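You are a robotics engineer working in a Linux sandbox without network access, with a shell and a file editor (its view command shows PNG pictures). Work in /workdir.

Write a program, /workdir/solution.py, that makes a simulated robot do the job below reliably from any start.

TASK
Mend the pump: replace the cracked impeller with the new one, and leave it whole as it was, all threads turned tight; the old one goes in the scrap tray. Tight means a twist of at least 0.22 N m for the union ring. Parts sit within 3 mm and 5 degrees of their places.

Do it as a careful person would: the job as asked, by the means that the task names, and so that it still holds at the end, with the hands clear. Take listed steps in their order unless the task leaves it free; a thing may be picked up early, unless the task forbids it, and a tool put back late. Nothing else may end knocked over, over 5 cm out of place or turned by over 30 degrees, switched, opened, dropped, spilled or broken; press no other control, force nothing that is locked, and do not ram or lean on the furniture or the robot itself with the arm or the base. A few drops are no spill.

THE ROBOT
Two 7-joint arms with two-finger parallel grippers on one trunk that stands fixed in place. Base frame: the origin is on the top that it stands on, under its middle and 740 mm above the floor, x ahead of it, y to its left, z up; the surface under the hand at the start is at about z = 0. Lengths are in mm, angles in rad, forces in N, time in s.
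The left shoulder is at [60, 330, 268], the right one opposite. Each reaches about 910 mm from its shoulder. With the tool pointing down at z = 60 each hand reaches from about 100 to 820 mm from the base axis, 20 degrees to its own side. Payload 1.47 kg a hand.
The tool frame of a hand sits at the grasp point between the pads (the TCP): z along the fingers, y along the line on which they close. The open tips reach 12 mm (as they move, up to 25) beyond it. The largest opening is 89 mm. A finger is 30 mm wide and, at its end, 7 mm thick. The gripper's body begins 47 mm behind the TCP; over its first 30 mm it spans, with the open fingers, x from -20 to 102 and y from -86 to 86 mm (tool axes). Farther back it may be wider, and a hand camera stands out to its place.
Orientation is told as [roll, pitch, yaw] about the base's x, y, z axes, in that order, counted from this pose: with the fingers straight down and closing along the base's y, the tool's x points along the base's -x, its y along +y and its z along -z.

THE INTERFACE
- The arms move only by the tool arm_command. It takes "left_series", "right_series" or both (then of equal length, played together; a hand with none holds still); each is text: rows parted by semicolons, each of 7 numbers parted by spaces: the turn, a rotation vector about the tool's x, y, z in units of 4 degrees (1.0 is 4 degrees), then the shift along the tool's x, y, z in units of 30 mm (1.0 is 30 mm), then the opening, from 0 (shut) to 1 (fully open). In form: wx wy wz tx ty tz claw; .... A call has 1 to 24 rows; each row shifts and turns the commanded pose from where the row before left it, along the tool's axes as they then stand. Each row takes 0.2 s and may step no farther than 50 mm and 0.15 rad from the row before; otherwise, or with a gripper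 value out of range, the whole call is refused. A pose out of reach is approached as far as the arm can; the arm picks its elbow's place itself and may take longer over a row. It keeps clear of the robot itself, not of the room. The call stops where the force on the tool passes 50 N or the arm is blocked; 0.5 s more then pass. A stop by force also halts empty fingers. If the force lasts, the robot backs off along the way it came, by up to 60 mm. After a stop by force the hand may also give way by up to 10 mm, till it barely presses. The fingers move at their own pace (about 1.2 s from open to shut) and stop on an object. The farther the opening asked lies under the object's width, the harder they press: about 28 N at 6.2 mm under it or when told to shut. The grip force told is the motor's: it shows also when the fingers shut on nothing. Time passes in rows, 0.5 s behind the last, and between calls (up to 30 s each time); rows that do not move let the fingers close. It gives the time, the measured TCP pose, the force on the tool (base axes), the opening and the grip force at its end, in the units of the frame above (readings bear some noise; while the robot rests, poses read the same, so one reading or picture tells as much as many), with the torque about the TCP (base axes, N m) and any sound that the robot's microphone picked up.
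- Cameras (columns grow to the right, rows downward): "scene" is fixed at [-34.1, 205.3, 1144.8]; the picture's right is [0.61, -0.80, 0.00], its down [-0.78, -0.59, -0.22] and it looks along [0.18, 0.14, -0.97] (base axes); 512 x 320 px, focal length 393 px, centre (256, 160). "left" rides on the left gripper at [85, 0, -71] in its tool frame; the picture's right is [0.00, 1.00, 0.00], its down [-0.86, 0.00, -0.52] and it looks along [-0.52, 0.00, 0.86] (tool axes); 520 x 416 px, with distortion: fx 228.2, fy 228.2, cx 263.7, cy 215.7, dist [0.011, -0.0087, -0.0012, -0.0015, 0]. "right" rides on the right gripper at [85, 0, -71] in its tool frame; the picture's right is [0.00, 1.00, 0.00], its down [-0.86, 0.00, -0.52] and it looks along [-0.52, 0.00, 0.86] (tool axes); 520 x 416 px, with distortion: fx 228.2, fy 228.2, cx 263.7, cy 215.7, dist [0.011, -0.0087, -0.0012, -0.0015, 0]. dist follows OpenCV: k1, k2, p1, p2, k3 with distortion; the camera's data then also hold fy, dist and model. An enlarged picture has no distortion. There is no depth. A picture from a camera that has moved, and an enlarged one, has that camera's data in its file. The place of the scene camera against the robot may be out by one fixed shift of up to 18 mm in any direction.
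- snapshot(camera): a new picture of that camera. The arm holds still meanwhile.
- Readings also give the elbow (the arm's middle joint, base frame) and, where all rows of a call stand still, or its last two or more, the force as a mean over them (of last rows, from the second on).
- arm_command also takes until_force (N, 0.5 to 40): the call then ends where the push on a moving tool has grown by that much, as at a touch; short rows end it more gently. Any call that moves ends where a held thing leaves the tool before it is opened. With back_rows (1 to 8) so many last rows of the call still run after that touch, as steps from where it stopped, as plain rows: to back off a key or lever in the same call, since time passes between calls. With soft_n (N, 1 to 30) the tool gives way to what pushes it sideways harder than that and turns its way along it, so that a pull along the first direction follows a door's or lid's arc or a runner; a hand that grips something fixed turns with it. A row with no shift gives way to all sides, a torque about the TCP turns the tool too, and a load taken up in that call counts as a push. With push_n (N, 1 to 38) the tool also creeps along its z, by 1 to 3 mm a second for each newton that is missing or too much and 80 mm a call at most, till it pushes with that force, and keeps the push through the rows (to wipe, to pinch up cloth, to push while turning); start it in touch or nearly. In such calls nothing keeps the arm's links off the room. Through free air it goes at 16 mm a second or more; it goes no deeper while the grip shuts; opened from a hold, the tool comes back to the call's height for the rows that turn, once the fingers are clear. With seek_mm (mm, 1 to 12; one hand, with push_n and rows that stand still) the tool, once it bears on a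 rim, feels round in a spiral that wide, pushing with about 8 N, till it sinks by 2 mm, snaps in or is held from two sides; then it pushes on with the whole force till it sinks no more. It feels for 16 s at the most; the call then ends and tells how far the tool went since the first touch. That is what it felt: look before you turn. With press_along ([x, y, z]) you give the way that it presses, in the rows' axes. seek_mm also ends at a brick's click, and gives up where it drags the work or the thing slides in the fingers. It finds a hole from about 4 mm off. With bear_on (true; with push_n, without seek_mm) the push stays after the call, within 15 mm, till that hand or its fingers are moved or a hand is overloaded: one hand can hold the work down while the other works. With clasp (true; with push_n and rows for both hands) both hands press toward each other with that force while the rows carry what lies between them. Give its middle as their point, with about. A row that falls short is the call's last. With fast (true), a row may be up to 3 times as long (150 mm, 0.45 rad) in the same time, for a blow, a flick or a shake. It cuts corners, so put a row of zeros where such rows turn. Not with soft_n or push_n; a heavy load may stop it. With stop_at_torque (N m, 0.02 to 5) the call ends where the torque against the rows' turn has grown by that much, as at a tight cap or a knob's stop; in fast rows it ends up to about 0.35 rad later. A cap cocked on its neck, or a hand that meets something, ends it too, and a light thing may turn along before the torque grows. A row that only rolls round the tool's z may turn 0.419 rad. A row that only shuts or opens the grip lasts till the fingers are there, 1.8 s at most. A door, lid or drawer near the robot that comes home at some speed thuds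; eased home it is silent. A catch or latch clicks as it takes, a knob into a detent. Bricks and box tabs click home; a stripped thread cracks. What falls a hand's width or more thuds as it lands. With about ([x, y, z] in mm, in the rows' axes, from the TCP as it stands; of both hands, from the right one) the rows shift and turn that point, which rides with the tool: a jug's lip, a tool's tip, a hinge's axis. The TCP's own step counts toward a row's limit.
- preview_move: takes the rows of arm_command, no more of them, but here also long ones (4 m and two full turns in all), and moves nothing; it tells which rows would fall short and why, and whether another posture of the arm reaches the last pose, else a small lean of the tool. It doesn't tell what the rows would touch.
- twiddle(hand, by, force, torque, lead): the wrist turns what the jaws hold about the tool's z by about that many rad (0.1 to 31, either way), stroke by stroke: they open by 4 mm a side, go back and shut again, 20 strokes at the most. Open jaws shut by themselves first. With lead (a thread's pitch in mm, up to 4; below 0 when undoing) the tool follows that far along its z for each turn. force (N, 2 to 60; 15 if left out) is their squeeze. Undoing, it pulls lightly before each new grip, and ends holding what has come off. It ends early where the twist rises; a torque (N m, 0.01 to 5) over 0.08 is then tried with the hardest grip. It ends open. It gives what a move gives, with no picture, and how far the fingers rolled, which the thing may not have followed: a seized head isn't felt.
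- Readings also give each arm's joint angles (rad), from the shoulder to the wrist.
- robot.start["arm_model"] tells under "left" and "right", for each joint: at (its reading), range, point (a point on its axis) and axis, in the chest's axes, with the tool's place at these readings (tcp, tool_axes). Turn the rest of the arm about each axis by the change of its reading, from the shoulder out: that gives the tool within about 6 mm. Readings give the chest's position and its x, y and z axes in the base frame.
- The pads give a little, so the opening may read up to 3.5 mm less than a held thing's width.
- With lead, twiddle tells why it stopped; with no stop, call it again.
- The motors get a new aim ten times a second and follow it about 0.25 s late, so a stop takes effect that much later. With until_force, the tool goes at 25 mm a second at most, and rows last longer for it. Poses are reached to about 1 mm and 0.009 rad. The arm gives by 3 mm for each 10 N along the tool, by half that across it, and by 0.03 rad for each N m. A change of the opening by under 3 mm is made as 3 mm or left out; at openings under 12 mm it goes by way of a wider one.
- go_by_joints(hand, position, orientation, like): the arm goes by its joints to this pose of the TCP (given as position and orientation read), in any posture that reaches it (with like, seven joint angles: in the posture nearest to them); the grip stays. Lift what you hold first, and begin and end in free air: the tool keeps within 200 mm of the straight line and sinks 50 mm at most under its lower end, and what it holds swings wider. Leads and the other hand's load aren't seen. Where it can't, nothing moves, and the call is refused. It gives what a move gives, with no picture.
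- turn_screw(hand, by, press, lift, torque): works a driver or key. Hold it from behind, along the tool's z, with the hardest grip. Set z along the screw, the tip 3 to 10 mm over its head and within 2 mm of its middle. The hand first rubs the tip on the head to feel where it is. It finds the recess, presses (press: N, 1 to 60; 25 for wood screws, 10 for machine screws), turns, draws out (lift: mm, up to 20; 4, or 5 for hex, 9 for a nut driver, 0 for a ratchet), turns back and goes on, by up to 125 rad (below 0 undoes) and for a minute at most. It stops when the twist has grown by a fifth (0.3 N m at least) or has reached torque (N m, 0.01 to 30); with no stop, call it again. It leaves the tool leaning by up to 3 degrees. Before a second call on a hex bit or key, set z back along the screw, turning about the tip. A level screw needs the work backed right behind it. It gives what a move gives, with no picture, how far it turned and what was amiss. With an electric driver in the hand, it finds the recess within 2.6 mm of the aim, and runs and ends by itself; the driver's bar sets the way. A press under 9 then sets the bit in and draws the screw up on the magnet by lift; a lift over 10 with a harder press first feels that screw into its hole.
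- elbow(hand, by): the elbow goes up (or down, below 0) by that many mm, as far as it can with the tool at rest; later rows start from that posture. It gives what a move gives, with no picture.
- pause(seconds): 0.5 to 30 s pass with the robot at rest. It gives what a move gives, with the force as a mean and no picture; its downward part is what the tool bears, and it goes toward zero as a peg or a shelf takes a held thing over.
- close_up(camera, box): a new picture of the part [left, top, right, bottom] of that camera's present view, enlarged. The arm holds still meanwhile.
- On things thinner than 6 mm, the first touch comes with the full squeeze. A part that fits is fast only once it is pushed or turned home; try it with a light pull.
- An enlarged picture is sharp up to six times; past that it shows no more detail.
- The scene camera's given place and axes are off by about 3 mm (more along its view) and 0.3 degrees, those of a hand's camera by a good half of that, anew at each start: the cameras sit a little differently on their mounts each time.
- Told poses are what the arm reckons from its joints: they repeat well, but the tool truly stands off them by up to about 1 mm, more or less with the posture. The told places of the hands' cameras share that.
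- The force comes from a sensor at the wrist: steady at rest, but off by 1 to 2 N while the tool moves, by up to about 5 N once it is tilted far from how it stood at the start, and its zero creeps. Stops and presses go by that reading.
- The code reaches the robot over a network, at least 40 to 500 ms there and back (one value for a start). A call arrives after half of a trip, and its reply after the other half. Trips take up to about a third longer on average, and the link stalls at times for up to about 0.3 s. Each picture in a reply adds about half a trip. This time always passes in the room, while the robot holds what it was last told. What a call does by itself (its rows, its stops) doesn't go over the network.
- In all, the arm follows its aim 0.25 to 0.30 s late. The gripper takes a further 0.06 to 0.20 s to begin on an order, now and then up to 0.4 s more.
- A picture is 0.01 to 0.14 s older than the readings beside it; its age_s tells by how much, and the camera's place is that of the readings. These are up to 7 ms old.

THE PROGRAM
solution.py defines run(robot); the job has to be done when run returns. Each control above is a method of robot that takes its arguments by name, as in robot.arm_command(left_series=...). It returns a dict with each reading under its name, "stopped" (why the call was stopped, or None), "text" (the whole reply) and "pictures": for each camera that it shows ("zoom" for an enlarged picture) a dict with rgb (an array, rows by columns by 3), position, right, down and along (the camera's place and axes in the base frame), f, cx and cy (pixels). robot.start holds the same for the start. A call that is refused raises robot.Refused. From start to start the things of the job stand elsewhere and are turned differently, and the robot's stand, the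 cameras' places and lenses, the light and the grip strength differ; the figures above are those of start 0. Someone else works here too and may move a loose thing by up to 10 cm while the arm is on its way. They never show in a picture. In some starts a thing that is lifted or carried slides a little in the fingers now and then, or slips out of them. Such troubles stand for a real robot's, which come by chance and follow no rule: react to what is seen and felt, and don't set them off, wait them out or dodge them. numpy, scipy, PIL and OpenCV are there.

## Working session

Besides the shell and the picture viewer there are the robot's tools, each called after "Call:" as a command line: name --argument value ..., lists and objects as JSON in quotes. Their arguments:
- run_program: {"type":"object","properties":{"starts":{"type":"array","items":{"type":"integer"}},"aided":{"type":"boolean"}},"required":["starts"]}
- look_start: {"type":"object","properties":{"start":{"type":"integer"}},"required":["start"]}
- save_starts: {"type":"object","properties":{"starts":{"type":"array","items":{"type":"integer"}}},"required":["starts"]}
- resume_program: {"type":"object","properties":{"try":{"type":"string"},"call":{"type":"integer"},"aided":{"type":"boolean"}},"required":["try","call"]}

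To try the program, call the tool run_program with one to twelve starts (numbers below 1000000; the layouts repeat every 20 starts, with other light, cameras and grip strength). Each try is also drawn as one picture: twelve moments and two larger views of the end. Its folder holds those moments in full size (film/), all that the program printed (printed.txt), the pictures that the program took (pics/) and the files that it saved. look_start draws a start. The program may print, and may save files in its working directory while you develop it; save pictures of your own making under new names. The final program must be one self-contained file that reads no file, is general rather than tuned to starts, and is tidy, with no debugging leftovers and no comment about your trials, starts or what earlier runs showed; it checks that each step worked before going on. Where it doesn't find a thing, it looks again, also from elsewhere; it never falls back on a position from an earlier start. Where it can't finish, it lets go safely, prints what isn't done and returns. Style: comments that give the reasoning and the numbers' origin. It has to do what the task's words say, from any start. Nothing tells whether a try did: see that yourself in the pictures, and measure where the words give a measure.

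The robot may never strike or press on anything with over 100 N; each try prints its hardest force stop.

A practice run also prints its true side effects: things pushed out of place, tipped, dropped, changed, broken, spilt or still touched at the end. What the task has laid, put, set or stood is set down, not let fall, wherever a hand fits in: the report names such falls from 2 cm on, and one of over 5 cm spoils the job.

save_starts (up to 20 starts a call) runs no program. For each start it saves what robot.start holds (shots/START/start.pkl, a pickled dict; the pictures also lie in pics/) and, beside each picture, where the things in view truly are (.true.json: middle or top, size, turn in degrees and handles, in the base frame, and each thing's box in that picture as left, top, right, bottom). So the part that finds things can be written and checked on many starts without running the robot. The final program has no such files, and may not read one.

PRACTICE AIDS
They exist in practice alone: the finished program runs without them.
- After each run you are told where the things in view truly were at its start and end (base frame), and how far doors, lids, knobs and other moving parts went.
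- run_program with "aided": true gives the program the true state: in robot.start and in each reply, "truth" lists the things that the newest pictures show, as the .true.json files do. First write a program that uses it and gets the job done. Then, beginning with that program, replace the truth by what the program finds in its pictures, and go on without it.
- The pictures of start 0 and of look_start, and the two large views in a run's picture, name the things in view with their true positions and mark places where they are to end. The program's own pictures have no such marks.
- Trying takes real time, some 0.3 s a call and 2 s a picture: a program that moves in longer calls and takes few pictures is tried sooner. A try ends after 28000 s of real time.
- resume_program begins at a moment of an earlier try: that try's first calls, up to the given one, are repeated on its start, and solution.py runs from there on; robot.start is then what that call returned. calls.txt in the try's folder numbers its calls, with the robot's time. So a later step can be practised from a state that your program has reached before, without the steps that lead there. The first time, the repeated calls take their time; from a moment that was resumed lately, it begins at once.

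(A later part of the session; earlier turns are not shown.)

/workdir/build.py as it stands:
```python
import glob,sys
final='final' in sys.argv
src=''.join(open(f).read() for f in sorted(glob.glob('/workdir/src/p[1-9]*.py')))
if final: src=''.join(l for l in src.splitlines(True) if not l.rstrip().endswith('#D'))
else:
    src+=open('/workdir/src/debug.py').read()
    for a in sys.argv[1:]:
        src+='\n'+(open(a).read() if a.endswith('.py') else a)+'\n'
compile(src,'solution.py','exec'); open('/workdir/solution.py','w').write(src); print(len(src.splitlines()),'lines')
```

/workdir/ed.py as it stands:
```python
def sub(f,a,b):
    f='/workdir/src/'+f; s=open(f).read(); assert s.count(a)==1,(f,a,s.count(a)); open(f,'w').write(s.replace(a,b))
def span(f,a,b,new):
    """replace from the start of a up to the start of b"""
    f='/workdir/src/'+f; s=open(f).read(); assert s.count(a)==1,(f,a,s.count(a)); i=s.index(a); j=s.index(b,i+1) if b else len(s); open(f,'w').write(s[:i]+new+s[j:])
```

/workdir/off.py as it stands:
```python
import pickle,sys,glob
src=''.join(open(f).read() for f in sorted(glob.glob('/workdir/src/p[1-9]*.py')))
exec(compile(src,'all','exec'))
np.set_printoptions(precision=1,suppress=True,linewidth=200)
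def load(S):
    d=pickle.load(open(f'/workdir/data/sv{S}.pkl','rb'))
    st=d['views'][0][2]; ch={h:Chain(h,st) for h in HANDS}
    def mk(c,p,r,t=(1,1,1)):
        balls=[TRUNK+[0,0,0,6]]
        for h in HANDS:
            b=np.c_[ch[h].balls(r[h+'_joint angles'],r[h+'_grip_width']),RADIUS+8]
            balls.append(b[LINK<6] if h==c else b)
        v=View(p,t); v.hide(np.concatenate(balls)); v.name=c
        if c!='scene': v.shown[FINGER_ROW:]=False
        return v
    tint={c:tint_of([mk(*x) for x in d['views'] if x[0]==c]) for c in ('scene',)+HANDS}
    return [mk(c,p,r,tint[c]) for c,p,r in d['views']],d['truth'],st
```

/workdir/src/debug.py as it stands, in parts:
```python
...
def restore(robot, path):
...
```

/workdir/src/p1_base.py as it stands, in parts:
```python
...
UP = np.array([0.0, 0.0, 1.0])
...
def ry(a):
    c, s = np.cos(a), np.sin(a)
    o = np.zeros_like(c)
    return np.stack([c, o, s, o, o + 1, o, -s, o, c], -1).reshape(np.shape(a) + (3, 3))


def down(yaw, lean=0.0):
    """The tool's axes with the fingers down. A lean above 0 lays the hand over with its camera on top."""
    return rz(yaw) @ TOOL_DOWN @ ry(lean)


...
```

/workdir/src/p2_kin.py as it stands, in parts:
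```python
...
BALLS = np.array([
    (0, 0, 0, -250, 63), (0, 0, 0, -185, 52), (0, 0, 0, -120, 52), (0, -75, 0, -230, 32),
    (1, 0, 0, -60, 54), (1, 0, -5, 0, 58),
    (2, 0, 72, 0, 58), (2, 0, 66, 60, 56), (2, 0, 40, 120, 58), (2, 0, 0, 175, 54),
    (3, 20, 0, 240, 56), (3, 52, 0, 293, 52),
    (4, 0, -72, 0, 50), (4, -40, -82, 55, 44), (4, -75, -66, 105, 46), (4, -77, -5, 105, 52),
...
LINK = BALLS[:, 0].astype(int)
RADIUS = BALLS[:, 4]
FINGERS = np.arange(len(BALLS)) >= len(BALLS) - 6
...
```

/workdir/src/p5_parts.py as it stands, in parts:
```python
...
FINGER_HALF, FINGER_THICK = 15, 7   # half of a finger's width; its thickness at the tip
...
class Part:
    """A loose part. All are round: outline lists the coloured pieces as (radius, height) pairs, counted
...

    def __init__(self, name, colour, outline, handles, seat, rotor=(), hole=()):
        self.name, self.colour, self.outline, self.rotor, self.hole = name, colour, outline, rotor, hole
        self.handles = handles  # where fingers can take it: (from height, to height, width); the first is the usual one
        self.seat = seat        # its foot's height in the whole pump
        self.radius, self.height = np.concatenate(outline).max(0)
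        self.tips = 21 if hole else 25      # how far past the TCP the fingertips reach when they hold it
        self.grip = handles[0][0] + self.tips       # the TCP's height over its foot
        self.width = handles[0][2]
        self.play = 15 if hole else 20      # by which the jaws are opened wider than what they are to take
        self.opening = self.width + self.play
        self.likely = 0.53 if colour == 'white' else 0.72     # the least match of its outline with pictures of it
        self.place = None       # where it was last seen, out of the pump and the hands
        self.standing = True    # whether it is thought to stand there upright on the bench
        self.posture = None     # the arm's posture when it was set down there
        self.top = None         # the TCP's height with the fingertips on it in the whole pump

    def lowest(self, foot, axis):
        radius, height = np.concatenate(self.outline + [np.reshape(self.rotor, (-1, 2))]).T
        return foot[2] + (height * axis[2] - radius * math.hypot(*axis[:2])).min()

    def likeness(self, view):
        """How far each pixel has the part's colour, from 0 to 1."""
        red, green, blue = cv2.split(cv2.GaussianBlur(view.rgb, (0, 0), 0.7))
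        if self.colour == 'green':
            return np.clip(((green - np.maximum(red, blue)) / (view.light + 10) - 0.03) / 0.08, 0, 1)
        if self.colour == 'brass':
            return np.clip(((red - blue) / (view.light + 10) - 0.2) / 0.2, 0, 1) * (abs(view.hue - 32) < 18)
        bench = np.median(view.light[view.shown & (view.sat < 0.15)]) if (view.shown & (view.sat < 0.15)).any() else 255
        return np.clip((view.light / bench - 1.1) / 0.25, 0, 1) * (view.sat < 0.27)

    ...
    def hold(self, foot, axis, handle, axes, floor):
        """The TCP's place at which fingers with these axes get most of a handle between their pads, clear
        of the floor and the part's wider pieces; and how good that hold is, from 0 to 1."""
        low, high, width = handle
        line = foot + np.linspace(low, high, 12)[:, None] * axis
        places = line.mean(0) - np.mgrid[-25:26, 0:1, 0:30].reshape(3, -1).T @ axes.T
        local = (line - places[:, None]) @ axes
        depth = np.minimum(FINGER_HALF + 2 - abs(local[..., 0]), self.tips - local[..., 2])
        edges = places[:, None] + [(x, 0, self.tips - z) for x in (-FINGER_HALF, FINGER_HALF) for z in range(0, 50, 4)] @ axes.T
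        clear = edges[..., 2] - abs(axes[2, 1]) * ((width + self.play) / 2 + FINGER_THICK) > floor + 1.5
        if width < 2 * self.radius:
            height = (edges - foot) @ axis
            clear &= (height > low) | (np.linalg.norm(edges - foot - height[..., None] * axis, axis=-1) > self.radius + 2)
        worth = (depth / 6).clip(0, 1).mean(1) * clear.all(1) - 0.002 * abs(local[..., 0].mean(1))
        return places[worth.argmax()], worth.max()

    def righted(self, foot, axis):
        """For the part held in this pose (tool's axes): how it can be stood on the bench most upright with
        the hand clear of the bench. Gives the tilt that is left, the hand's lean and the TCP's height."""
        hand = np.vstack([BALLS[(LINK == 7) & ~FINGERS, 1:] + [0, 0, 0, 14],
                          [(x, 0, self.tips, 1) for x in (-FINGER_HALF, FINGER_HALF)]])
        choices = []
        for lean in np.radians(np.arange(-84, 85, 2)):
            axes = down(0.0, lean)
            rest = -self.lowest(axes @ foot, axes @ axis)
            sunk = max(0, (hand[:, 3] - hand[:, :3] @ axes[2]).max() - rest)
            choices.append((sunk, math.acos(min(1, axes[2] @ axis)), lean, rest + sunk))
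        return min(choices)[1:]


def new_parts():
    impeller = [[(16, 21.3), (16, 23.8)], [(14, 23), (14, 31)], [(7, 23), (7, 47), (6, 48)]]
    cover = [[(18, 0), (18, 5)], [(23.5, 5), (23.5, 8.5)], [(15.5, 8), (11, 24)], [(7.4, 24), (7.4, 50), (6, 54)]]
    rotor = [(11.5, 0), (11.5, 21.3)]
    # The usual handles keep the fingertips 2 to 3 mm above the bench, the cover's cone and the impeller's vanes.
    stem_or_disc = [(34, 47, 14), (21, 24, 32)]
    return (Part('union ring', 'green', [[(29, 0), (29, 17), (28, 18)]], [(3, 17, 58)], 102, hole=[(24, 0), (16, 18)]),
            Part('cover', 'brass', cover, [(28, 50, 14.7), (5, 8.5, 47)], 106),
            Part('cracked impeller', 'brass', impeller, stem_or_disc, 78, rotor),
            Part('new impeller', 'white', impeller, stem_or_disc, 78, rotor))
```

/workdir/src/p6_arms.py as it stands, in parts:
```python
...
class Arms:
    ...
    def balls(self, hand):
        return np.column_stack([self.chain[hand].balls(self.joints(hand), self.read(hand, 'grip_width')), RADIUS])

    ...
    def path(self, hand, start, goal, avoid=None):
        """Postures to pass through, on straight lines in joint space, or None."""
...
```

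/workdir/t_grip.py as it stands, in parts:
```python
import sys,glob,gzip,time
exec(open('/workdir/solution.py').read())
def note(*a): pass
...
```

```bash
cd /workdir && for r in 026_start8 027_start28 037_start42; do grep -B3 "meet the other" runs/$r/log.txt | cut -c1-220; done; cat > /tmp/a.py <<'E'
import sys; sys.path.insert(0,'/workdir')
from t_grip import *
m=restore(R,'runs/039_start104/cp_held_new*'); a=m.arms
print(a.chain['left'].shoulder,a.room.wall)
def rep(qr,ql,op):
    b=a.chain['right'].balls(np.array(qr),op); l=a.chain['left'].balls(np.array(ql),89)
    G=cdist(b,l)-RADIUS[:,None]-RADIUS
    for k in np.argsort(G.ravel())[:4]:
        i,j=np.unravel_index(k,G.shape); print('   ',round(G[i,j],1),BALLS[i],b[i].round(),BALLS[j],l[j].round())
    print()
rep([0.66,0.82,1.02,1.52,-0.73,1.21,2.59],[0.76,-0.35,-0.60,1.90,0.18,1.33,-2.23],14)
rep([0.99,0.53,0.53,1.45,-0.28,1.23,2.33],[0.71,-0.24,-0.74,1.86,0.07,1.28,-2.20],34)
rep([1.16,0.49,0.30,1.46,-0.15,1.21,2.00],[0.56,-0.16,-0.77,1.84,-0.13,1.07,-2.19],89)
E
python /tmp/a.py; sed -n '/^15[1-8] /p' runs/039_start104/trace.txt | cut -c1-250; python t_plan.py $(seq 0 19)
```

```text
158   267 make way left [-2.55  0.23  1.27  1.45  0.15  1.71 -2.04] 89.02 47.64 2
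165   279 measure new impeller [138.51 223.87] 0.94 off (array([ 0.51, -0.13]), 0) k03m
171   289 visit right [ 10.1 150.7] slack 25.54 [ 0.95  0.24  0.75  2.13 -0.22  0.84  2.62] 2
173   292    > arm_command ['right hand out of reach, approached as far as the arm can: row 2 (row 2: the arm would meet the other arm; short by 14.0 mm and 0.0 rad)']
173   292 refused it found no way there; nothing moved
173   292 visit right [ 10.1 150.7] slack 23.10 [ 1.14  0.21  0.56  2.14 -0.15  0.84  2.83] 2
176   296    > arm_command ['right hand out of reach, approached as far as the arm can: row 1 (row 1: the arm would meet the other arm; short by 9.0 mm and 0.017 rad)']
176   296 refused it found no way there; nothing moved
176   296 visit right [ 10.1 150.7] slack 11.45 [ 0.81  0.28  0.91  2.13 -0.29  0.86  2.41] 2
179   300    > arm_command ['right hand out of reach, approached as far as the arm can: row 1 (row 1: the arm would meet the other arm; short by 11.0 mm and 0.017 rad)']
179   300 refused it found no way there; nothing moved
179   300 visit right [ 10.1 150.7] slack 25.63 [ 0.56  0.43  1.19  2.11 -0.51  0.92  2.83] 3
182   304    > arm_command ['right hand out of reach, approached as far as the arm can: row 1 (row 1: the arm would meet the other arm; short by 11.0 mm and 0.017 rad)']
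182   304 refused it found no way there; nothing moved
182   304 visit right [ 10.1 150.7] slack 13.43 [ 0.56  0.43  1.19  2.11 -0.51  0.92  1.78] 3
185   308    > arm_command ['right hand out of reach, approached as far as the arm can: row 1 (row 1: the arm would meet the other arm; short by 11.0 mm and 0.035 rad)']
153   265 ground [ 292.5 -310. ] 72 72 74 true (array([-1.94,  0.15,  1.21]), 6)
156   272 set down cracked impeller [0.6 0.1 2.1] [ 0.  -0.3 -0.4]
159   276 visit right [135. 225.] slack -5.67 [ 1.18  0.53  0.28  1.85 -0.2   0.78  2.62] 2
163   284    > arm_command ['right hand out of reach, approached as far as the arm can: row 1 (row 1: the arm would meet the other arm; short by 22.0 mm and 0.0 rad)']
164   284 measure new impeller [138.07 223.45] 0.91 off (array([ 0.07, -0.55]), 0) k03m
165   286    > arm_command ['right hand out of reach, approached as far as the arm can: row 1 (row 1: the arm would meet the other arm; short by 20.0 mm and 0.0 rad)']
166   286    > arm_command ['right hand out of reach, approached as far as the arm can: row 1 (row 1: the arm would meet the other arm; short by 3.0 mm and 0.0 rad)']
167   288    > arm_command ['right hand out of reach, approached as far as the arm can: row 1 (row 1: the arm would meet the other arm; short by 4.0 mm and 0.0 rad)']
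--
197   345 locate new impeller [135. 225.  20.] [135.84 224.87   2.86] [ 0.12 -0.02  0.99] low 1.47 ov 0.93 (array([0.67, 0.32]), 0) k04l
198   348 visit right [138.67 224.32] slack -0.79 [ 1.16  0.53  0.3   1.85 -0.21  0.79  2.62] 2
198   348 make way left [ 1.95 -1.21  0.11  1.93  0.28  1.73  0.09] 112.91 89.02 2
204   361    > arm_command ['right hand out of reach, approached as far as the arm can: row 1 (row 1: the arm would meet the other arm; short by 18.0 mm and 0.0 rad)']
205   361 measure new impeller [138.33 223.24] 0.92 off (array([ 0.33, -0.76]), 0) k05m
206   362    > arm_command ['right hand out of reach, approached as far as the arm can: row 1 (row 1: the arm would meet the other arm; short by 25.0 mm and 0.0 rad)']
207   364    > arm_command ['right hand out of reach, approached as far as the arm can: row 1 (row 1: the arm would meet the other arm; short by 3.0 mm and 0.0 rad)']
208   364    > arm_command ['right hand out of reach, approached as far as the arm can: row 1 (row 1: the arm would meet the other arm; short by 4.0 mm and 0.0 rad)']
220   340 refused it found no way there; nothing moved
220   340 visit right [165. 260.] slack -5.15 [ 1.45  0.63 -0.07  1.66  0.05  0.85  2.41] 2
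223   344 measure new impeller [163.03 258.58] 0.92 off (array([0.03, 0.58]), 0) k13m
224   345    > arm_command ['right hand out of reach, approached as far as the arm can: row 1 (row 1: the arm would meet the other arm; short by 6.0 mm and 0.0 rad)']
225   346    > arm_command ['right hand out of reach, approached as far as the arm can: row 1 (row 1: the arm would meet the other arm; short by 3.0 mm and 0.0 rad)']
225   346 pick failed it fell short
226   347    > arm_command ['right hand out of reach, approached as far as the arm can: row 2 (row 2: the arm would meet the other arm; short by 19.0 mm and 0.0 rad)']
[ 60.  330.1 268.1] (array([-1.,  0.]), np.float64(164.99999999999997))
    29.3 [   7.    0.    0. -115.   42.] [173. 267. 252.] [ 1.  0. -5.  0. 58.] [ 63. 334. 268.]
    30.8 [  6. -76.   0.  90.  42.] [173. 267. 294.] [ 1.  0. -5.  0. 58.] [ 63. 334. 268.]
    37.7 [  7.   0.  26. -78.  33.] [155. 249. 215.] [  1.   0.   0. -60.  54.] [ 60. 330. 208.]
    40.6 [   7.    0.    0. -115.   42.] [173. 267. 252.] [  1.   0.   0. -60.  54.] [ 60. 330. 208.]

    35.2 [  7.   0.  26. -78.  33.] [153. 247. 287.] [ 1.  0. -5.  0. 58.] [ 63. 334. 268.]
    39.4 [   7.    0.    0. -115.   42.] [171. 265. 324.] [ 1.  0. -5.  0. 58.] [ 63. 334. 268.]
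    45.9 [  7.   0. -26. -78.  33.] [189. 284. 288.] [ 1.  0. -5.  0. 58.] [ 63. 334. 268.]
    45.9 [  7.   0.  30. -52.  22.] [141. 235. 261.] [ 1.  0. -5.  0. 58.] [ 63. 334. 268.]

    38.6 [  7.   0. -26. -78.  33.] [182. 287. 287.] [ 1.  0. -5.  0. 58.] [ 63. 334. 268.]
    38.8 [   7.    0.    0. -115.   42.] [169. 265. 324.] [ 1.  0. -5.  0. 58.] [ 63. 334. 268.]
    41.5 [  7.   0.  26. -78.  33.] [156. 242. 287.] [ 1.  0. -5.  0. 58.] [ 63. 334. 268.]
    47.3 [  7.   0.  26. -78.  33.] [156. 242. 287.] [ 2.  0. 72.  0. 58.] [ 22. 269. 268.]

151 235.4 arm r n1 [0.0 0.0 0.0 | 0.0 0.0 0.0]  p 548.5 -160.8 204.7 o 0.0 0.4 44.9 F -0.6 0.1 -0.3 T -0.02 -0.08 0.01 w 33.7 g 0 q 0.56 0.18 -0.24 1.89 0.05 1.08 2.66 
152 237.4 go_ l n1 [0.0 0.0 0.0 | 0.0 0.0 0.0]  p 484.0 296.4 528.9 o -12.9 -18.4 40.8 F 0.7 -0.4 -1.3 T 0.06 0.05 0.03 w 88.8 g 0 q 0.76 -0.38 -0.43 1.62 -0.31 1.50 -2.18 
153 239.9 go_ r n1 [0.0 0.0 0.0 | 0.0 0.0 0.0]  p 169.8 263.2 205.1 o 0.1 -0.3 135.2 F -0.4 0.3 -0.2 T -0.06 -0.06 0.01 w 33.7 g 0 q 0.98 0.53 0.53 1.47 -0.27 1.22 2.33 
154 241.4 arm r n3 [0.1 0.3 -0.0 | -0.9 -1.5 66.1]  p 168.3 263.5 199.4 o 0.1 -0.3 135.2 F -0.2 -0.1 -0.2 T -0.01 -0.03 0.01 w 33.7 g 0 q 0.99 0.53 0.53 1.48 -0.27 1.20 2.33 
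156 242.5 arm r n5 [0.1 0.3 -0.0 | 1.5 -5.1 122.4]  p 168.6 263.5 198.4 o 0.1 -0.3 135.2 F -0.3 -0.1 -0.2 T 0.01 -0.04 0.01 w 33.7 g 0 q 0.99 0.53 0.53 1.48 -0.27 1.20 2.33 
157 243.3 arm r n24 [0.0 0.0 0.0 | 0.5 -0.2 95.6] {'until_force': 5} p 168.5 263.3 197.2 o 0.1 -0.3 135.2 F -0.3 0.1 -0.1 T -0.04 -0.05 0.02 w 33.7 g 0 q 0.99 0.53 0.53 1.48 -0.27 1.20 2.33 
158 244.1 arm r n11 [0.0 0.0 0.0 | 0.2 -0.1 43.8] {'until_force': 5} p 168.5 263.3 197.3 o 0.1 -0.3 135.2 F -0.4 0.1 -0.3 T -0.03 -0.06 0.02 w 33.7 g 0 q 0.99 0.53 0.53 1.48 -0.27 1.20 2.33 
0 left | left now 97 pump 82 imp 42 tray 40 | right now 92 pump 105 imp 45 tray -- 90 None 0.8
1 right | left now 118 pump 38 imp -2(d) tray -- | right now 88 pump 35 imp -2(d) tray 62 135 None 0.8
2 right | left now 87 pump 23 imp -- tray -2(str) | right now 105 pump 34 imp -2(column) tray 62 90 None 0.9
3 left | left now 108 pump 92 imp 48 tray 32 | right now 55 pump 71 imp 48 tray -- 90 None 0.8
4 right | left now 64 pump -- imp -- tray 37 | right now 95 pump 46 imp -0(column) tray 62 86 None 1.1
5 left | left now 92 pump 91 imp 40 tray 32 | right now 101 pump 63 imp 40 tray -- 90 None 0.8
6 right | left now 117 pump 30 imp 10(trunk) tray -- | right now 97 pump 39 imp 10(trunk) tray 62 135 None 0.8
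7 left | left now 83 pump 90 imp 47 tray 20 | right now 109 pump 125 imp 40 tray -- 90 None 0.9
8 right | left now 72 pump 12(lim) imp -- tray 34 | right now 114 pump 26 imp 4(column) tray 36 90 None 0.8
9 left | left now 116 pump 87 imp 58 tray 25 | right now 107 pump 80 imp 39 tray -- 87 None 1.0
10 left | left now 76 pump 74 imp 33 tray 38 | right now 99 pump 75 imp 33 tray -- 90 None 0.9
11 left | left now 89 pump 65 imp 58 tray 44 | right now 85 pump 102 imp 58 tray -- 87 None 0.8
12 right | left now 76 pump 3(lim) imp 44 tray 32 | right now 96 pump 29 imp -- tray 62 90 None 1.0
13 right | left now 89 pump 32 imp 22 tray -- | right now 69 pump 32 imp 54 tray 54 135 None 0.9
14 left | left now 57 pump 65 imp 18 tray 25 | right now 103 pump 72 imp 18 tray -- 90 None 1.0
15 right | left now 111 pump 16 imp -0(d) tray -- | right now 96 pump 11(lim) imp -0(d) tray 62 135 None 0.9
16 left | left now 96 pump 96 imp 58 tray 35 | right now 105 pump 125 imp 37 tray -- 90 None 0.8
17 left | left now 40 pump 73 imp 21 tray 18 | right now 100 pump 67 imp 21 tray -- 86 None 1.0
18 left | left now 123 pump 76 imp 33 tray 18 | right now 96 pump 55 imp 33 tray -- 90 None 1.0
19 left | left now 85 pump 59 imp 7(d) tray 36 | right now 113 pump 64 imp 7(d) tray -- 90 None 0.8
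```

```bash
cd /workdir && python t_grip.py; cat > /tmp/b.py <<'E'
import sys; sys.path.insert(0,'/workdir')
from t_grip import *
ring,cover,old,new=new_parts()
for part,tilts in ((cover,(0,51,111)),(old,(0,76,111)),(ring,(0,90,180))):
  for tilt in tilts:
    axis=ry(np.radians(tilt))@UP; foot=np.zeros(3); foot[2]-=part.lowest(foot,axis)
    for handle in part.handles:
      for side in (1,-1):
        row=[]
        for lean in range(-75,76,15):
            axes=down(0+np.pi*(side<0),side*np.radians(lean))
            place,hold=part.hold(foot,axis,handle,axes,0)
            t,l,rest=part.righted(axes.T@(foot-place),axes.T@axis)
            row.append(f'{hold:4.2f}/{place[2]:2.0f}/{np.degrees(t):3.0f}' if hold>0.05 else '     -     ')
        print(part.name[:3],f'{tilt:3d} {handle[2]:4} {side:2d}',*row)
print(down(0.0,0.5)[:,2])
E
python /tmp/b.py
```

```text
0 2.8
   -5 right 14.7 1 75 0 0.22 [('a', -5), ('room', -2), ('e', -1)]
   -5 left 14.7 1 75 0 0.22 [('a', -5), ('e', -1), ('f', 0)]
   -12 right 47 1 75 -35 0.47 [('trunk', -12), ('bench', -5), ('a', 5)]
   -12 left 47 1 75 -35 0.47 [('trunk', -12), ('bench', -5), ('a', 5)]
   -15 right 47 1 60 -35 0.36 [('trunk', -15), ('room', -2), ('bench', 16)]
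   -15 left 47 1 60 -35 0.36 [('trunk', -15), ('bench', 16), ('f', 41)]
   -18 right 47 1 -30 -35 0.26 [('trunk', -18), ('column', 21), ('room', 23)]
   -18 right 47 -1 -30 -35 0.26 [('trunk', -18), ('column', 12), ('room', 19)]
   -18 left 47 1 -30 -35 0.26 [('trunk', -18), ('lim', 6), ('bench', 29)]
   -18 left 47 -1 -30 -35 0.26 [('trunk', -18), ('lim', 3), ('bench', 29)]
40 3.7
   1.46 left [88.58 49.96 36.46] [-0.19 -0.17 -0.97] 14 [ 0.99 62.  ]
   1.41 right [91.56 52.61 32.77] [-0.37 -0.33 -0.87] 14 [ 0.01 46.  ]
   1.41 left [91.27 47.19 35.79] [-0.4   0.04 -0.91] 14 [ 0.99 62.  ]
   1.41 left [91.56 52.61 32.77] [-0.37 -0.33 -0.87] 14 [ 0.01 46.  ]
   1.4 right [91.27 47.19 35.79] [-0.4   0.04 -0.91] 14 [ 0.99 62.  ]
cov   0 14.7  1 0.83/49/ 25 0.82/54/ 10 0.78/57/  1 0.77/57/  0 0.78/56/  1 0.79/54/  0 0.78/56/  1 0.77/57/  0 0.78/57/  1 0.82/54/  0 0.83/49/  1
cov   0 14.7 -1 0.83/49/  1 0.82/54/  0 0.78/57/  1 0.77/57/  0 0.78/56/  1 0.79/54/  0 0.78/56/  1 0.77/57/  0 0.78/57/  1 0.82/54/ 10 0.83/49/ 25
cov   0   47  1 0.81/23/ 35 0.78/27/ 22 0.64/30/  7 0.64/31/  0 0.65/30/  1 0.82/27/  0 0.65/30/  1 0.64/31/  0 0.64/30/  1 0.78/27/  0 0.81/23/  3
cov   0   47 -1 0.81/23/  3 0.78/27/  0 0.64/30/  1 0.64/31/  0 0.65/30/  1 0.82/27/  0 0.65/30/  1 0.64/31/  0 0.64/30/  7 0.78/27/ 22 0.81/23/ 35
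cov  51 14.7  1 0.20/58/ 84 0.52/51/ 67 0.78/45/ 52 0.87/58/ 31 0.80/57/ 16 0.80/57/  1 0.79/53/  0 0.75/47/  1 0.78/47/  0 0.78/54/  1 0.76/52/  0
cov  51 14.7 -1 0.20/58/ 42 0.52/51/ 27 0.78/45/ 12 0.87/58/  1 0.80/57/  0 0.80/57/  1 0.79/53/  0 0.75/47/  1 0.78/47/  0 0.78/54/  1 0.76/52/  0
cov  51   47  1 1.00/22/ 88 1.00/27/ 73 1.00/30/ 58 1.00/31/ 49 1.00/30/ 50 1.00/27/ 49 1.00/30/ 34 1.00/31/ 21 1.00/30/ 48 1.00/27/ 29 1.00/22/ 52
cov  51   47 -1 1.00/22/ 54 1.00/27/ 49 1.00/30/ 50 1.00/31/ 49 1.00/30/ 50 1.00/27/ 49 1.00/30/ 34 1.00/31/ 21 1.00/30/ 50 1.00/27/ 29 1.00/22/ 52
cov 111 14.7  1      -           -           -           -      0.13/30/ 76 0.46/27/ 61 0.38/30/ 44 0.07/31/ 29      -      0.07/27/  1 0.28/23/  0
cov 111 14.7 -1      -           -           -           -      0.13/30/ 42 0.46/27/ 27 0.38/30/ 12 0.07/31/  1      -      0.07/27/  1 0.28/23/  0
cov 111   47  1 1.00/23/102 1.00/27/115 1.00/30/118 1.00/31/105 1.00/30/ 92 1.00/27/109 1.00/30/ 72 1.00/31/ 59 1.00/30/ 50 1.00/27/ 47 1.00/23/108
cov 111   47 -1 1.00/23/114 1.00/27/ 97 1.00/30/ 82 1.00/31/ 69 1.00/30/ 92 1.00/27/109 1.00/30/ 72 1.00/31/ 59 1.00/30/ 50 1.00/27/ 47 1.00/23/ 36
cra   0   14  1 0.77/55/ 23 0.72/60/  8 0.68/62/  1 0.76/49/  0 0.85/55/  1 0.71/60/  0 0.85/55/  1 0.76/49/  0 0.68/62/  1 0.72/60/  0 0.77/55/  1
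cra   0   14 -1 0.77/55/  1 0.72/60/  0 0.68/62/  1 0.76/49/  0 0.85/55/  1 0.71/60/  0 0.85/55/  1 0.76/49/  0 0.68/62/  1 0.72/60/  8 0.77/55/ 23
cra   0   32  1 1.00/22/145 1.00/27/ 22 1.00/30/  7 1.00/31/  0 1.00/30/  1 1.00/28/  0 1.00/30/  1 1.00/31/  0 1.00/30/  1 1.00/27/  0 1.00/22/  3
cra   0   32 -1 1.00/22/  3 1.00/27/  0 1.00/30/  1 1.00/31/  0 1.00/30/  1 1.00/28/  0 1.00/30/  1 1.00/31/  0 1.00/30/  7 1.00/27/ 22 1.00/22/145
cra  76   14  1      -           -      0.14/43/ 79 0.55/39/ 60 0.83/35/ 43 0.77/40/ 24 0.72/36/  9 0.68/33/  0 0.71/41/  1 0.90/35/  0 0.71/26/  1
cra  76   14 -1      -           -      0.14/43/ 37 0.55/39/ 22 0.83/35/  7 0.77/40/  0 0.72/36/  1 0.68/33/  0 0.71/41/  1 0.90/35/  0 0.71/26/  1
cra  76   32  1 1.00/23/115 0.99/27/100 1.00/30/ 85 1.00/31/ 68 1.00/30/ 53 1.00/27/ 38 1.00/30/ 21 1.00/31/  6 1.00/30/  1 0.99/27/  0 1.00/23/  1
cra  76   32 -1 1.00/23/113 0.99/27/ 62 1.00/30/ 45 1.00/31/ 30 1.00/30/ 17 1.00/27/  2 1.00/30/  1 1.00/31/  0 1.00/30/  1 0.99/27/  0 1.00/23/  1
cra 111   14  1      -           -           -           -      0.06/31/ 82 0.39/27/ 65 0.11/30/ 44      -           -           -      0.48/25/  0
cra 111   14 -1      -           -           -           -      0.06/31/ 42 0.39/27/ 27 0.11/30/ 12      -           -           -      0.48/25/  0
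cra 111   32  1 0.99/23/132 0.99/27/129 0.99/30/118 1.00/31/109 1.00/30/110 1.00/27/109 1.00/30/ 58 1.00/31/ 41 1.00/30/ 26 0.99/27/ 13 0.99/23/  0
cra 111   32 -1 0.99/23/114 0.99/27/ 99 0.99/30/ 84 1.00/31/ 69 1.00/30/ 52 1.00/27/ 37 1.00/30/ 20 1.00/31/  7 1.00/30/  0 0.99/27/  1 0.99/23/  0
uni   0   58  1 0.86/22/ 33 0.81/25/ 20 0.83/27/  9 0.77/28/  0 0.75/26/  1 0.83/23/  0 0.75/26/  1 0.77/28/  0 0.83/27/  1 0.81/25/  0 0.86/22/  3
uni   0   58 -1 0.86/22/  3 0.81/25/  0 0.83/27/  1 0.77/28/  0 0.75/26/  1 0.83/23/  0 0.75/26/  1 0.77/28/  0 0.83/27/  9 0.81/25/ 20 0.86/22/ 33
uni  90   58  1 1.00/29/119 1.00/29/114 1.00/29/ 99 1.00/29/ 84 1.00/29/ 69 1.00/29/ 54 1.00/29/ 43 1.00/29/ 40 1.00/29/ 35 1.00/29/ 30 1.00/29/ 41
uni  90   58 -1 1.00/29/ 89 1.00/29/ 74 1.00/29/ 59 1.00/29/ 46 1.00/29/ 33 1.00/29/ 40 1.00/29/ 43 1.00/29/ 40 1.00/29/ 35 1.00/29/ 30 1.00/29/ 39
uni 180   58  1 0.75/22/ 41 0.70/25/ 50 0.66/27/ 63 0.63/27/ 78 0.62/26/ 93 0.70/23/102 0.62/26/113 0.63/27/112 0.66/27/ 97 0.70/25/ 82 0.75/22/ 67
uni 180   58 -1 0.75/22/ 67 0.70/25/ 82 0.66/27/ 97 0.63/27/112 0.62/26/113 0.70/23/102 0.62/26/ 93 0.63/27/ 78 0.66/27/ 63 0.70/25/ 50 0.75/22/ 41
[-0.48  0.   -0.88]
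```

```bash
cd /workdir && cat ed.py && cat > /tmp/e.py <<'E'
import sys; sys.path.insert(0,'/workdir')
from ed import *
# --- parts
sub('p5_parts.py','''    def __init__(self, name, colour, outline, handles, seat, rotor=(), hole=()):''','''    def __init__(self, name, colour, outline, handles, seat, rests, rotor=(), hole=()):''')
sub('p5_parts.py','''        self.radius, self.height = np''','''        self.rests = np.radians(rests)      # its tilt in each way in which it can lie on the bench
        self.radius, self.height = np''')
sub('p5_parts.py','''    def likeness(self, view):''','''    def girth(self, height):
        """Its greatest radius within 2.5 mm of each of these heights."""
        return np.max([np.interp(height + step, *np.transpose(piece)[::-1], left=0, right=0)
                       for piece in self.outline for step in (-2.5, 0, 2.5)], 0)

    def likeness(self, view):''')
span('p5_parts.py','''        edges = places[:, None] +''','''        worth = (depth''','''        rim = [(x, 0, self.tips - z) for x in (-FINGER_HALF, FINGER_HALF) for z in range(0, 50, 4)]
        edges = places[:, None] + (rim + [(x, 0, self.tips) for x in range(-12, 13, 4)]) @ axes.T
        clear = edges[..., 2] - abs(axes[2, 1]) * ((width + self.play) / 2 + FINGER_THICK) > floor + 1.5
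        if width < 2 * self.radius:
            height = (edges - foot) @ axis
            out = np.hypot(np.linalg.norm(edges - foot - height[..., None] * axis, axis=-1), width / 2)
            clear &= (height > low) | (out > self.girth(height) + 2.5)
''')
span('p5_parts.py','''    def righted(self''',None,'''    def righted(self, foot, axis):
        """For the part held in this pose (tool's axes): how it is put on the bench with the hand clear of that.
        Best is so nearly upright that it settles on its foot; else it is laid as it will lie still, for a
        second turn. Gives the tilt that is left, the hand's lean and the TCP's height."""
        hand = np.vstack([BALLS[(LINK == 7) & ~FINGERS, 1:] + [0, 0, 0, 14],
                          [(x, 0, self.tips, 1) for x in (-FINGER_HALF, FINGER_HALF)]])
        choices = []
        for lean in np.radians(np.arange(-84, 85, 2)):
            axes = down(0.0, lean)
            rest, tilt = -self.lowest(axes @ foot, axes @ axis), math.acos(np.clip(axes[2] @ axis, -1, 1))
            fall = max(0, (hand[:, 3] - hand[:, :3] @ axes[2]).max() - rest)
            topples = tilt > 0.8 * math.atan2(self.radius, self.height) and abs(tilt - self.rests).min() > 0.04
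            choices.append((fall, topples, tilt, lean, rest + fall))
        return min(choices)[2:]


def new_parts():
    impeller = [[(16, 21.3), (16, 23.8)], [(14, 23), (14, 31)], [(7, 23), (7, 47), (6, 48)]]
    cover = [[(18, 0), (18, 5)], [(23.5, 5), (23.5, 8.5)], [(15.5, 8), (11, 24)], [(7.4, 24), (7.4, 50), (6, 54)]]
    ring, rotor = [[(29, 0), (29, 17), (28, 18)]], [(11.5, 0), (11.5, 21.3)]
    # The usual handles keep the fingertips 2 to 3 mm above the bench, the cover's cone and the impeller's vanes.
    stem_or_disc = [(34, 47, 14), (21, 24, 32)]
    return (Part('union ring', 'green', ring, [(3, 17, 58)], 102, (90, 180), hole=[(24, 0), (16, 18)]),
            Part('cover', 'brass', cover, [(28, 50, 14.7), (5, 8.5, 47)], 106, (51, 111)),
            Part('cracked impeller', 'brass', impeller, stem_or_disc, 78, (76, 111), rotor),
            Part('new impeller', 'white', impeller, stem_or_disc, 78, (76, 111), rotor))
''')
E
python /tmp/e.py && python build.py && python /tmp/b.py | cut -c1-160 && sed -n '/def hold/,/def righted/p' src/p5_parts.py
```

```text
def sub(f,a,b):
    f='/workdir/src/'+f; s=open(f).read(); assert s.count(a)==1,(f,a,s.count(a)); open(f,'w').write(s.replace(a,b))
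def span(f,a,b,new):
    """replace from the start of a up to the start of b"""
    f='/workdir/src/'+f; s=open(f).read(); assert s.count(a)==1,(f,a,s.count(a)); i=s.index(a); j=s.index(b,i+1) if b else len(s); open(f,'w').write(s[:i]+new+s[j:])
1603 lines
cov   0 14.7  1 0.83/48/ 49 0.82/54/ 10 0.78/57/  1 0.77/57/  0 0.78/56/  1 0.79/54/  0 0.78/56/  1 0.77/57/  0 0.78/57/  1 0.82/54/  0 0.83/48/  1
cov   0 14.7 -1 0.83/48/  1 0.82/54/  0 0.78/57/  1 0.77/57/  0 0.78/56/  1 0.79/54/  0 0.78/56/  1 0.77/57/  0 0.78/57/  1 0.82/54/ 10 0.83/48/ 49
cov   0   47  1 0.81/23/ 49 0.78/27/ 50 0.64/30/  7 0.64/31/  0 0.65/30/  1 0.82/27/  0 0.65/30/  1 0.64/31/  0 0.64/30/  1 0.78/27/  0 0.81/23/  3
cov   0   47 -1 0.81/23/  3 0.78/27/  0 0.64/30/  1 0.64/31/  0 0.65/30/  1 0.82/27/  0 0.65/30/  1 0.64/31/  0 0.64/30/  7 0.78/27/ 50 0.81/23/ 49
cov  51 14.7  1 0.63/50/ 90 0.80/46/ 71 0.87/45/ 52 0.87/44/ 49 0.80/55/ 16 0.80/57/  1 0.79/53/  0 0.75/47/  1 0.79/50/  0 0.79/48/  1 0.76/52/  0
cov  51 14.7 -1 0.63/50/ 50 0.80/46/ 49 0.87/45/ 12 0.87/44/  1 0.80/55/  0 0.80/57/  1 0.79/53/  0 0.75/47/  1 0.79/50/  0 0.79/46/  1 0.76/52/  0
cov  51   47  1 1.00/22/110 1.00/27/109 1.00/30/110 1.00/31/ 49 1.00/30/ 50 1.00/27/ 49 1.00/30/ 50 1.00/31/ 49 1.00/30/ 50 1.00/27/ 49 1.00/22/ 52
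cov  51   47 -1 1.00/22/110 1.00/27/ 49 1.00/30/ 50 1.00/31/ 49 1.00/30/ 50 1.00/27/ 49 1.00/30/ 50 1.00/31/ 49 1.00/30/ 50 1.00/27/ 49 1.00/22/ 52
cov 111 14.7  1      -           -           -      0.22/31/109 0.49/30/110 0.75/28/109 0.57/30/ 50 0.07/31/ 49      -      0.21/27/  3 0.48/23/  0
cov 111 14.7 -1      -           -           -      0.22/31/109 0.49/30/ 50 0.75/28/ 49 0.57/30/ 12 0.07/31/  1      -      0.21/27/  1 0.48/23/  0
cov 111   47  1 1.00/23/102 1.00/27/115 1.00/30/118 1.00/31/109 1.00/30/110 1.00/27/109 1.00/30/110 1.00/31/109 1.00/30/ 50 1.00/27/ 49 1.00/23/108
cov 111   47 -1 1.00/23/114 1.00/27/109 1.00/30/110 1.00/31/109 1.00/30/110 1.00/27/109 1.00/30/110 1.00/31/109 1.00/30/ 50 1.00/27/ 49 1.00/23/ 36
cra   0   14  1 0.77/31/ 37 0.72/60/  8 0.68/62/  1 0.64/63/  0 0.63/62/  1 0.71/60/  0 0.63/62/  1 0.64/63/  0 0.68/62/  1 0.72/60/  0 0.77/55/  1
cra   0   14 -1 0.77/55/  1 0.72/60/  0 0.68/62/  1 0.64/63/  0 0.63/62/  1 0.71/60/  0 0.63/62/  1 0.64/63/  0 0.68/62/  1 0.72/60/  8 0.77/31/ 37
cra   0   32  1 1.00/22/145 1.00/27/ 22 1.00/30/  7 1.00/31/  0 1.00/30/  1 1.00/28/  0 1.00/30/  1 1.00/31/  0 1.00/30/  1 1.00/27/  0 1.00/22/  3
cra   0   32 -1 1.00/22/  3 1.00/27/  0 1.00/30/  1 1.00/31/  0 1.00/30/  1 1.00/28/  0 1.00/30/  1 1.00/31/  0 1.00/30/  7 1.00/27/ 22 1.00/22/145
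cra  76   14  1      -           -      0.30/39/ 81 0.62/33/ 74 0.83/35/ 75 0.77/38/ 74 0.72/36/  9 0.68/33/  0 0.48/31/  1 0.56/28/  0 0.71/26/  1
cra  76   14 -1      -           -      0.30/39/ 75 0.62/33/ 74 0.83/35/  7 0.77/38/  0 0.72/36/  1 0.68/33/  0 0.48/31/  1 0.56/28/  0 0.71/26/  1
cra  76   32  1 1.00/23/115 0.99/27/110 1.00/30/109 1.00/31/ 74 1.00/30/ 75 1.00/27/ 74 1.00/30/ 75 1.00/31/  6 1.00/30/  1 0.99/27/  0 1.00/23/  1
cra  76   32 -1 1.00/23/113 0.99/27/ 74 1.00/30/ 75 1.00/31/ 74 1.00/30/ 75 1.00/27/  2 1.00/30/  1 1.00/31/  0 1.00/30/  1 0.99/27/  0 1.00/23/  1
cra 111   14  1      -           -           -           -      0.14/32/110 0.51/28/ 75 0.13/30/ 74      -           -           -      0.08/26/  0
cra 111   14 -1      -           -           -           -      0.14/32/ 74 0.51/28/ 75 0.13/30/ 12      -           -           -      0.08/26/  0
cra 111   32  1 0.99/23/132 0.99/27/129 0.99/30/118 1.00/31/109 1.00/30/110 1.00/27/109 1.00/30/ 74 1.00/31/ 75 1.00/30/ 74 0.99/27/ 13 0.99/23/  0
cra 111   32 -1 0.99/23/114 0.99/27/109 0.99/30/110 1.00/31/109 1.00/30/110 1.00/27/109 1.00/30/ 74 1.00/31/  7 1.00/30/  0 0.99/27/  1 0.99/23/  0
uni   0   58  1 0.86/22/ 33 0.81/25/ 20 0.83/27/  9 0.77/28/  0 0.75/26/  1 0.83/23/  0 0.75/26/  1 0.77/28/  0 0.83/27/  1 0.81/25/  0 0.86/22/  3
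uni   0   58 -1 0.86/22/  3 0.81/25/  0 0.83/27/  1 0.77/28/  0 0.75/26/  1 0.83/23/  0 0.75/26/  1 0.77/28/  0 0.83/27/  9 0.81/25/ 20 0.86/22/ 33
uni  90   58  1 1.00/29/119 1.00/29/114 1.00/29/ 99 1.00/29/ 88 1.00/29/ 89 1.00/29/ 88 1.00/29/ 43 1.00/29/ 40 1.00/29/ 35 1.00/29/ 30 1.00/29/ 41
uni  90   58 -1 1.00/29/ 89 1.00/29/ 88 1.00/29/ 89 1.00/29/ 46 1.00/29/ 33 1.00/29/ 40 1.00/29/ 43 1.00/29/ 40 1.00/29/ 35 1.00/29/ 30 1.00/29/ 39
uni 180   58  1 0.75/22/ 41 0.70/25/ 88 0.66/27/ 89 0.63/27/ 88 0.62/26/179 0.70/23/178 0.62/26/179 0.63/27/178 0.66/27/179 0.70/25/ 88 0.75/22/ 89
uni 180   58 -1 0.75/22/ 89 0.70/25/ 88 0.66/27/179 0.63/27/178 0.62/26/179 0.70/23/178 0.62/26/179 0.63/27/ 88 0.66/27/ 89 0.70/25/ 88 0.75/22/ 41
[-0.48  0.   -0.88]
    def hold(self, foot, axis, handle, axes, floor):
        """The TCP's place at which fingers with these axes get most of a handle between their pads, clear
        of the floor and the part's wider pieces; and how good that hold is, from 0 to 1."""
        low, high, width = handle
        line = foot + np.linspace(low, high, 12)[:, None] * axis
        places = line.mean(0) - np.mgrid[-25:26, 0:1, 0:30].reshape(3, -1).T @ axes.T
        local = (line - places[:, None]) @ axes
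        depth = np.minimum(FINGER_HALF + 2 - abs(local[..., 0]), self.tips - local[..., 2])
        rim = [(x, 0, self.tips - z) for x in (-FINGER_HALF, FINGER_HALF) for z in range(0, 50, 4)]
        edges = places[:, None] + (rim + [(x, 0, self.tips) for x in range(-12, 13, 4)]) @ axes.T
        clear = edges[..., 2] - abs(axes[2, 1]) * ((width + self.play) / 2 + FINGER_THICK) > floor + 1.5
        if width < 2 * self.radius:
            height = (edges - foot) @ axis
            out = np.hypot(np.linalg.norm(edges - foot - height[..., None] * axis, axis=-1), width / 2)
            clear &= (height > low) | (out > self.girth(height) + 2.5)
        worth = (depth / 6).clip(0, 1).mean(1) * clear.all(1) - 0.002 * abs(local[..., 0].mean(1))
        return places[worth.argmax()], worth.max()

    def righted(self, foot, axis):
```

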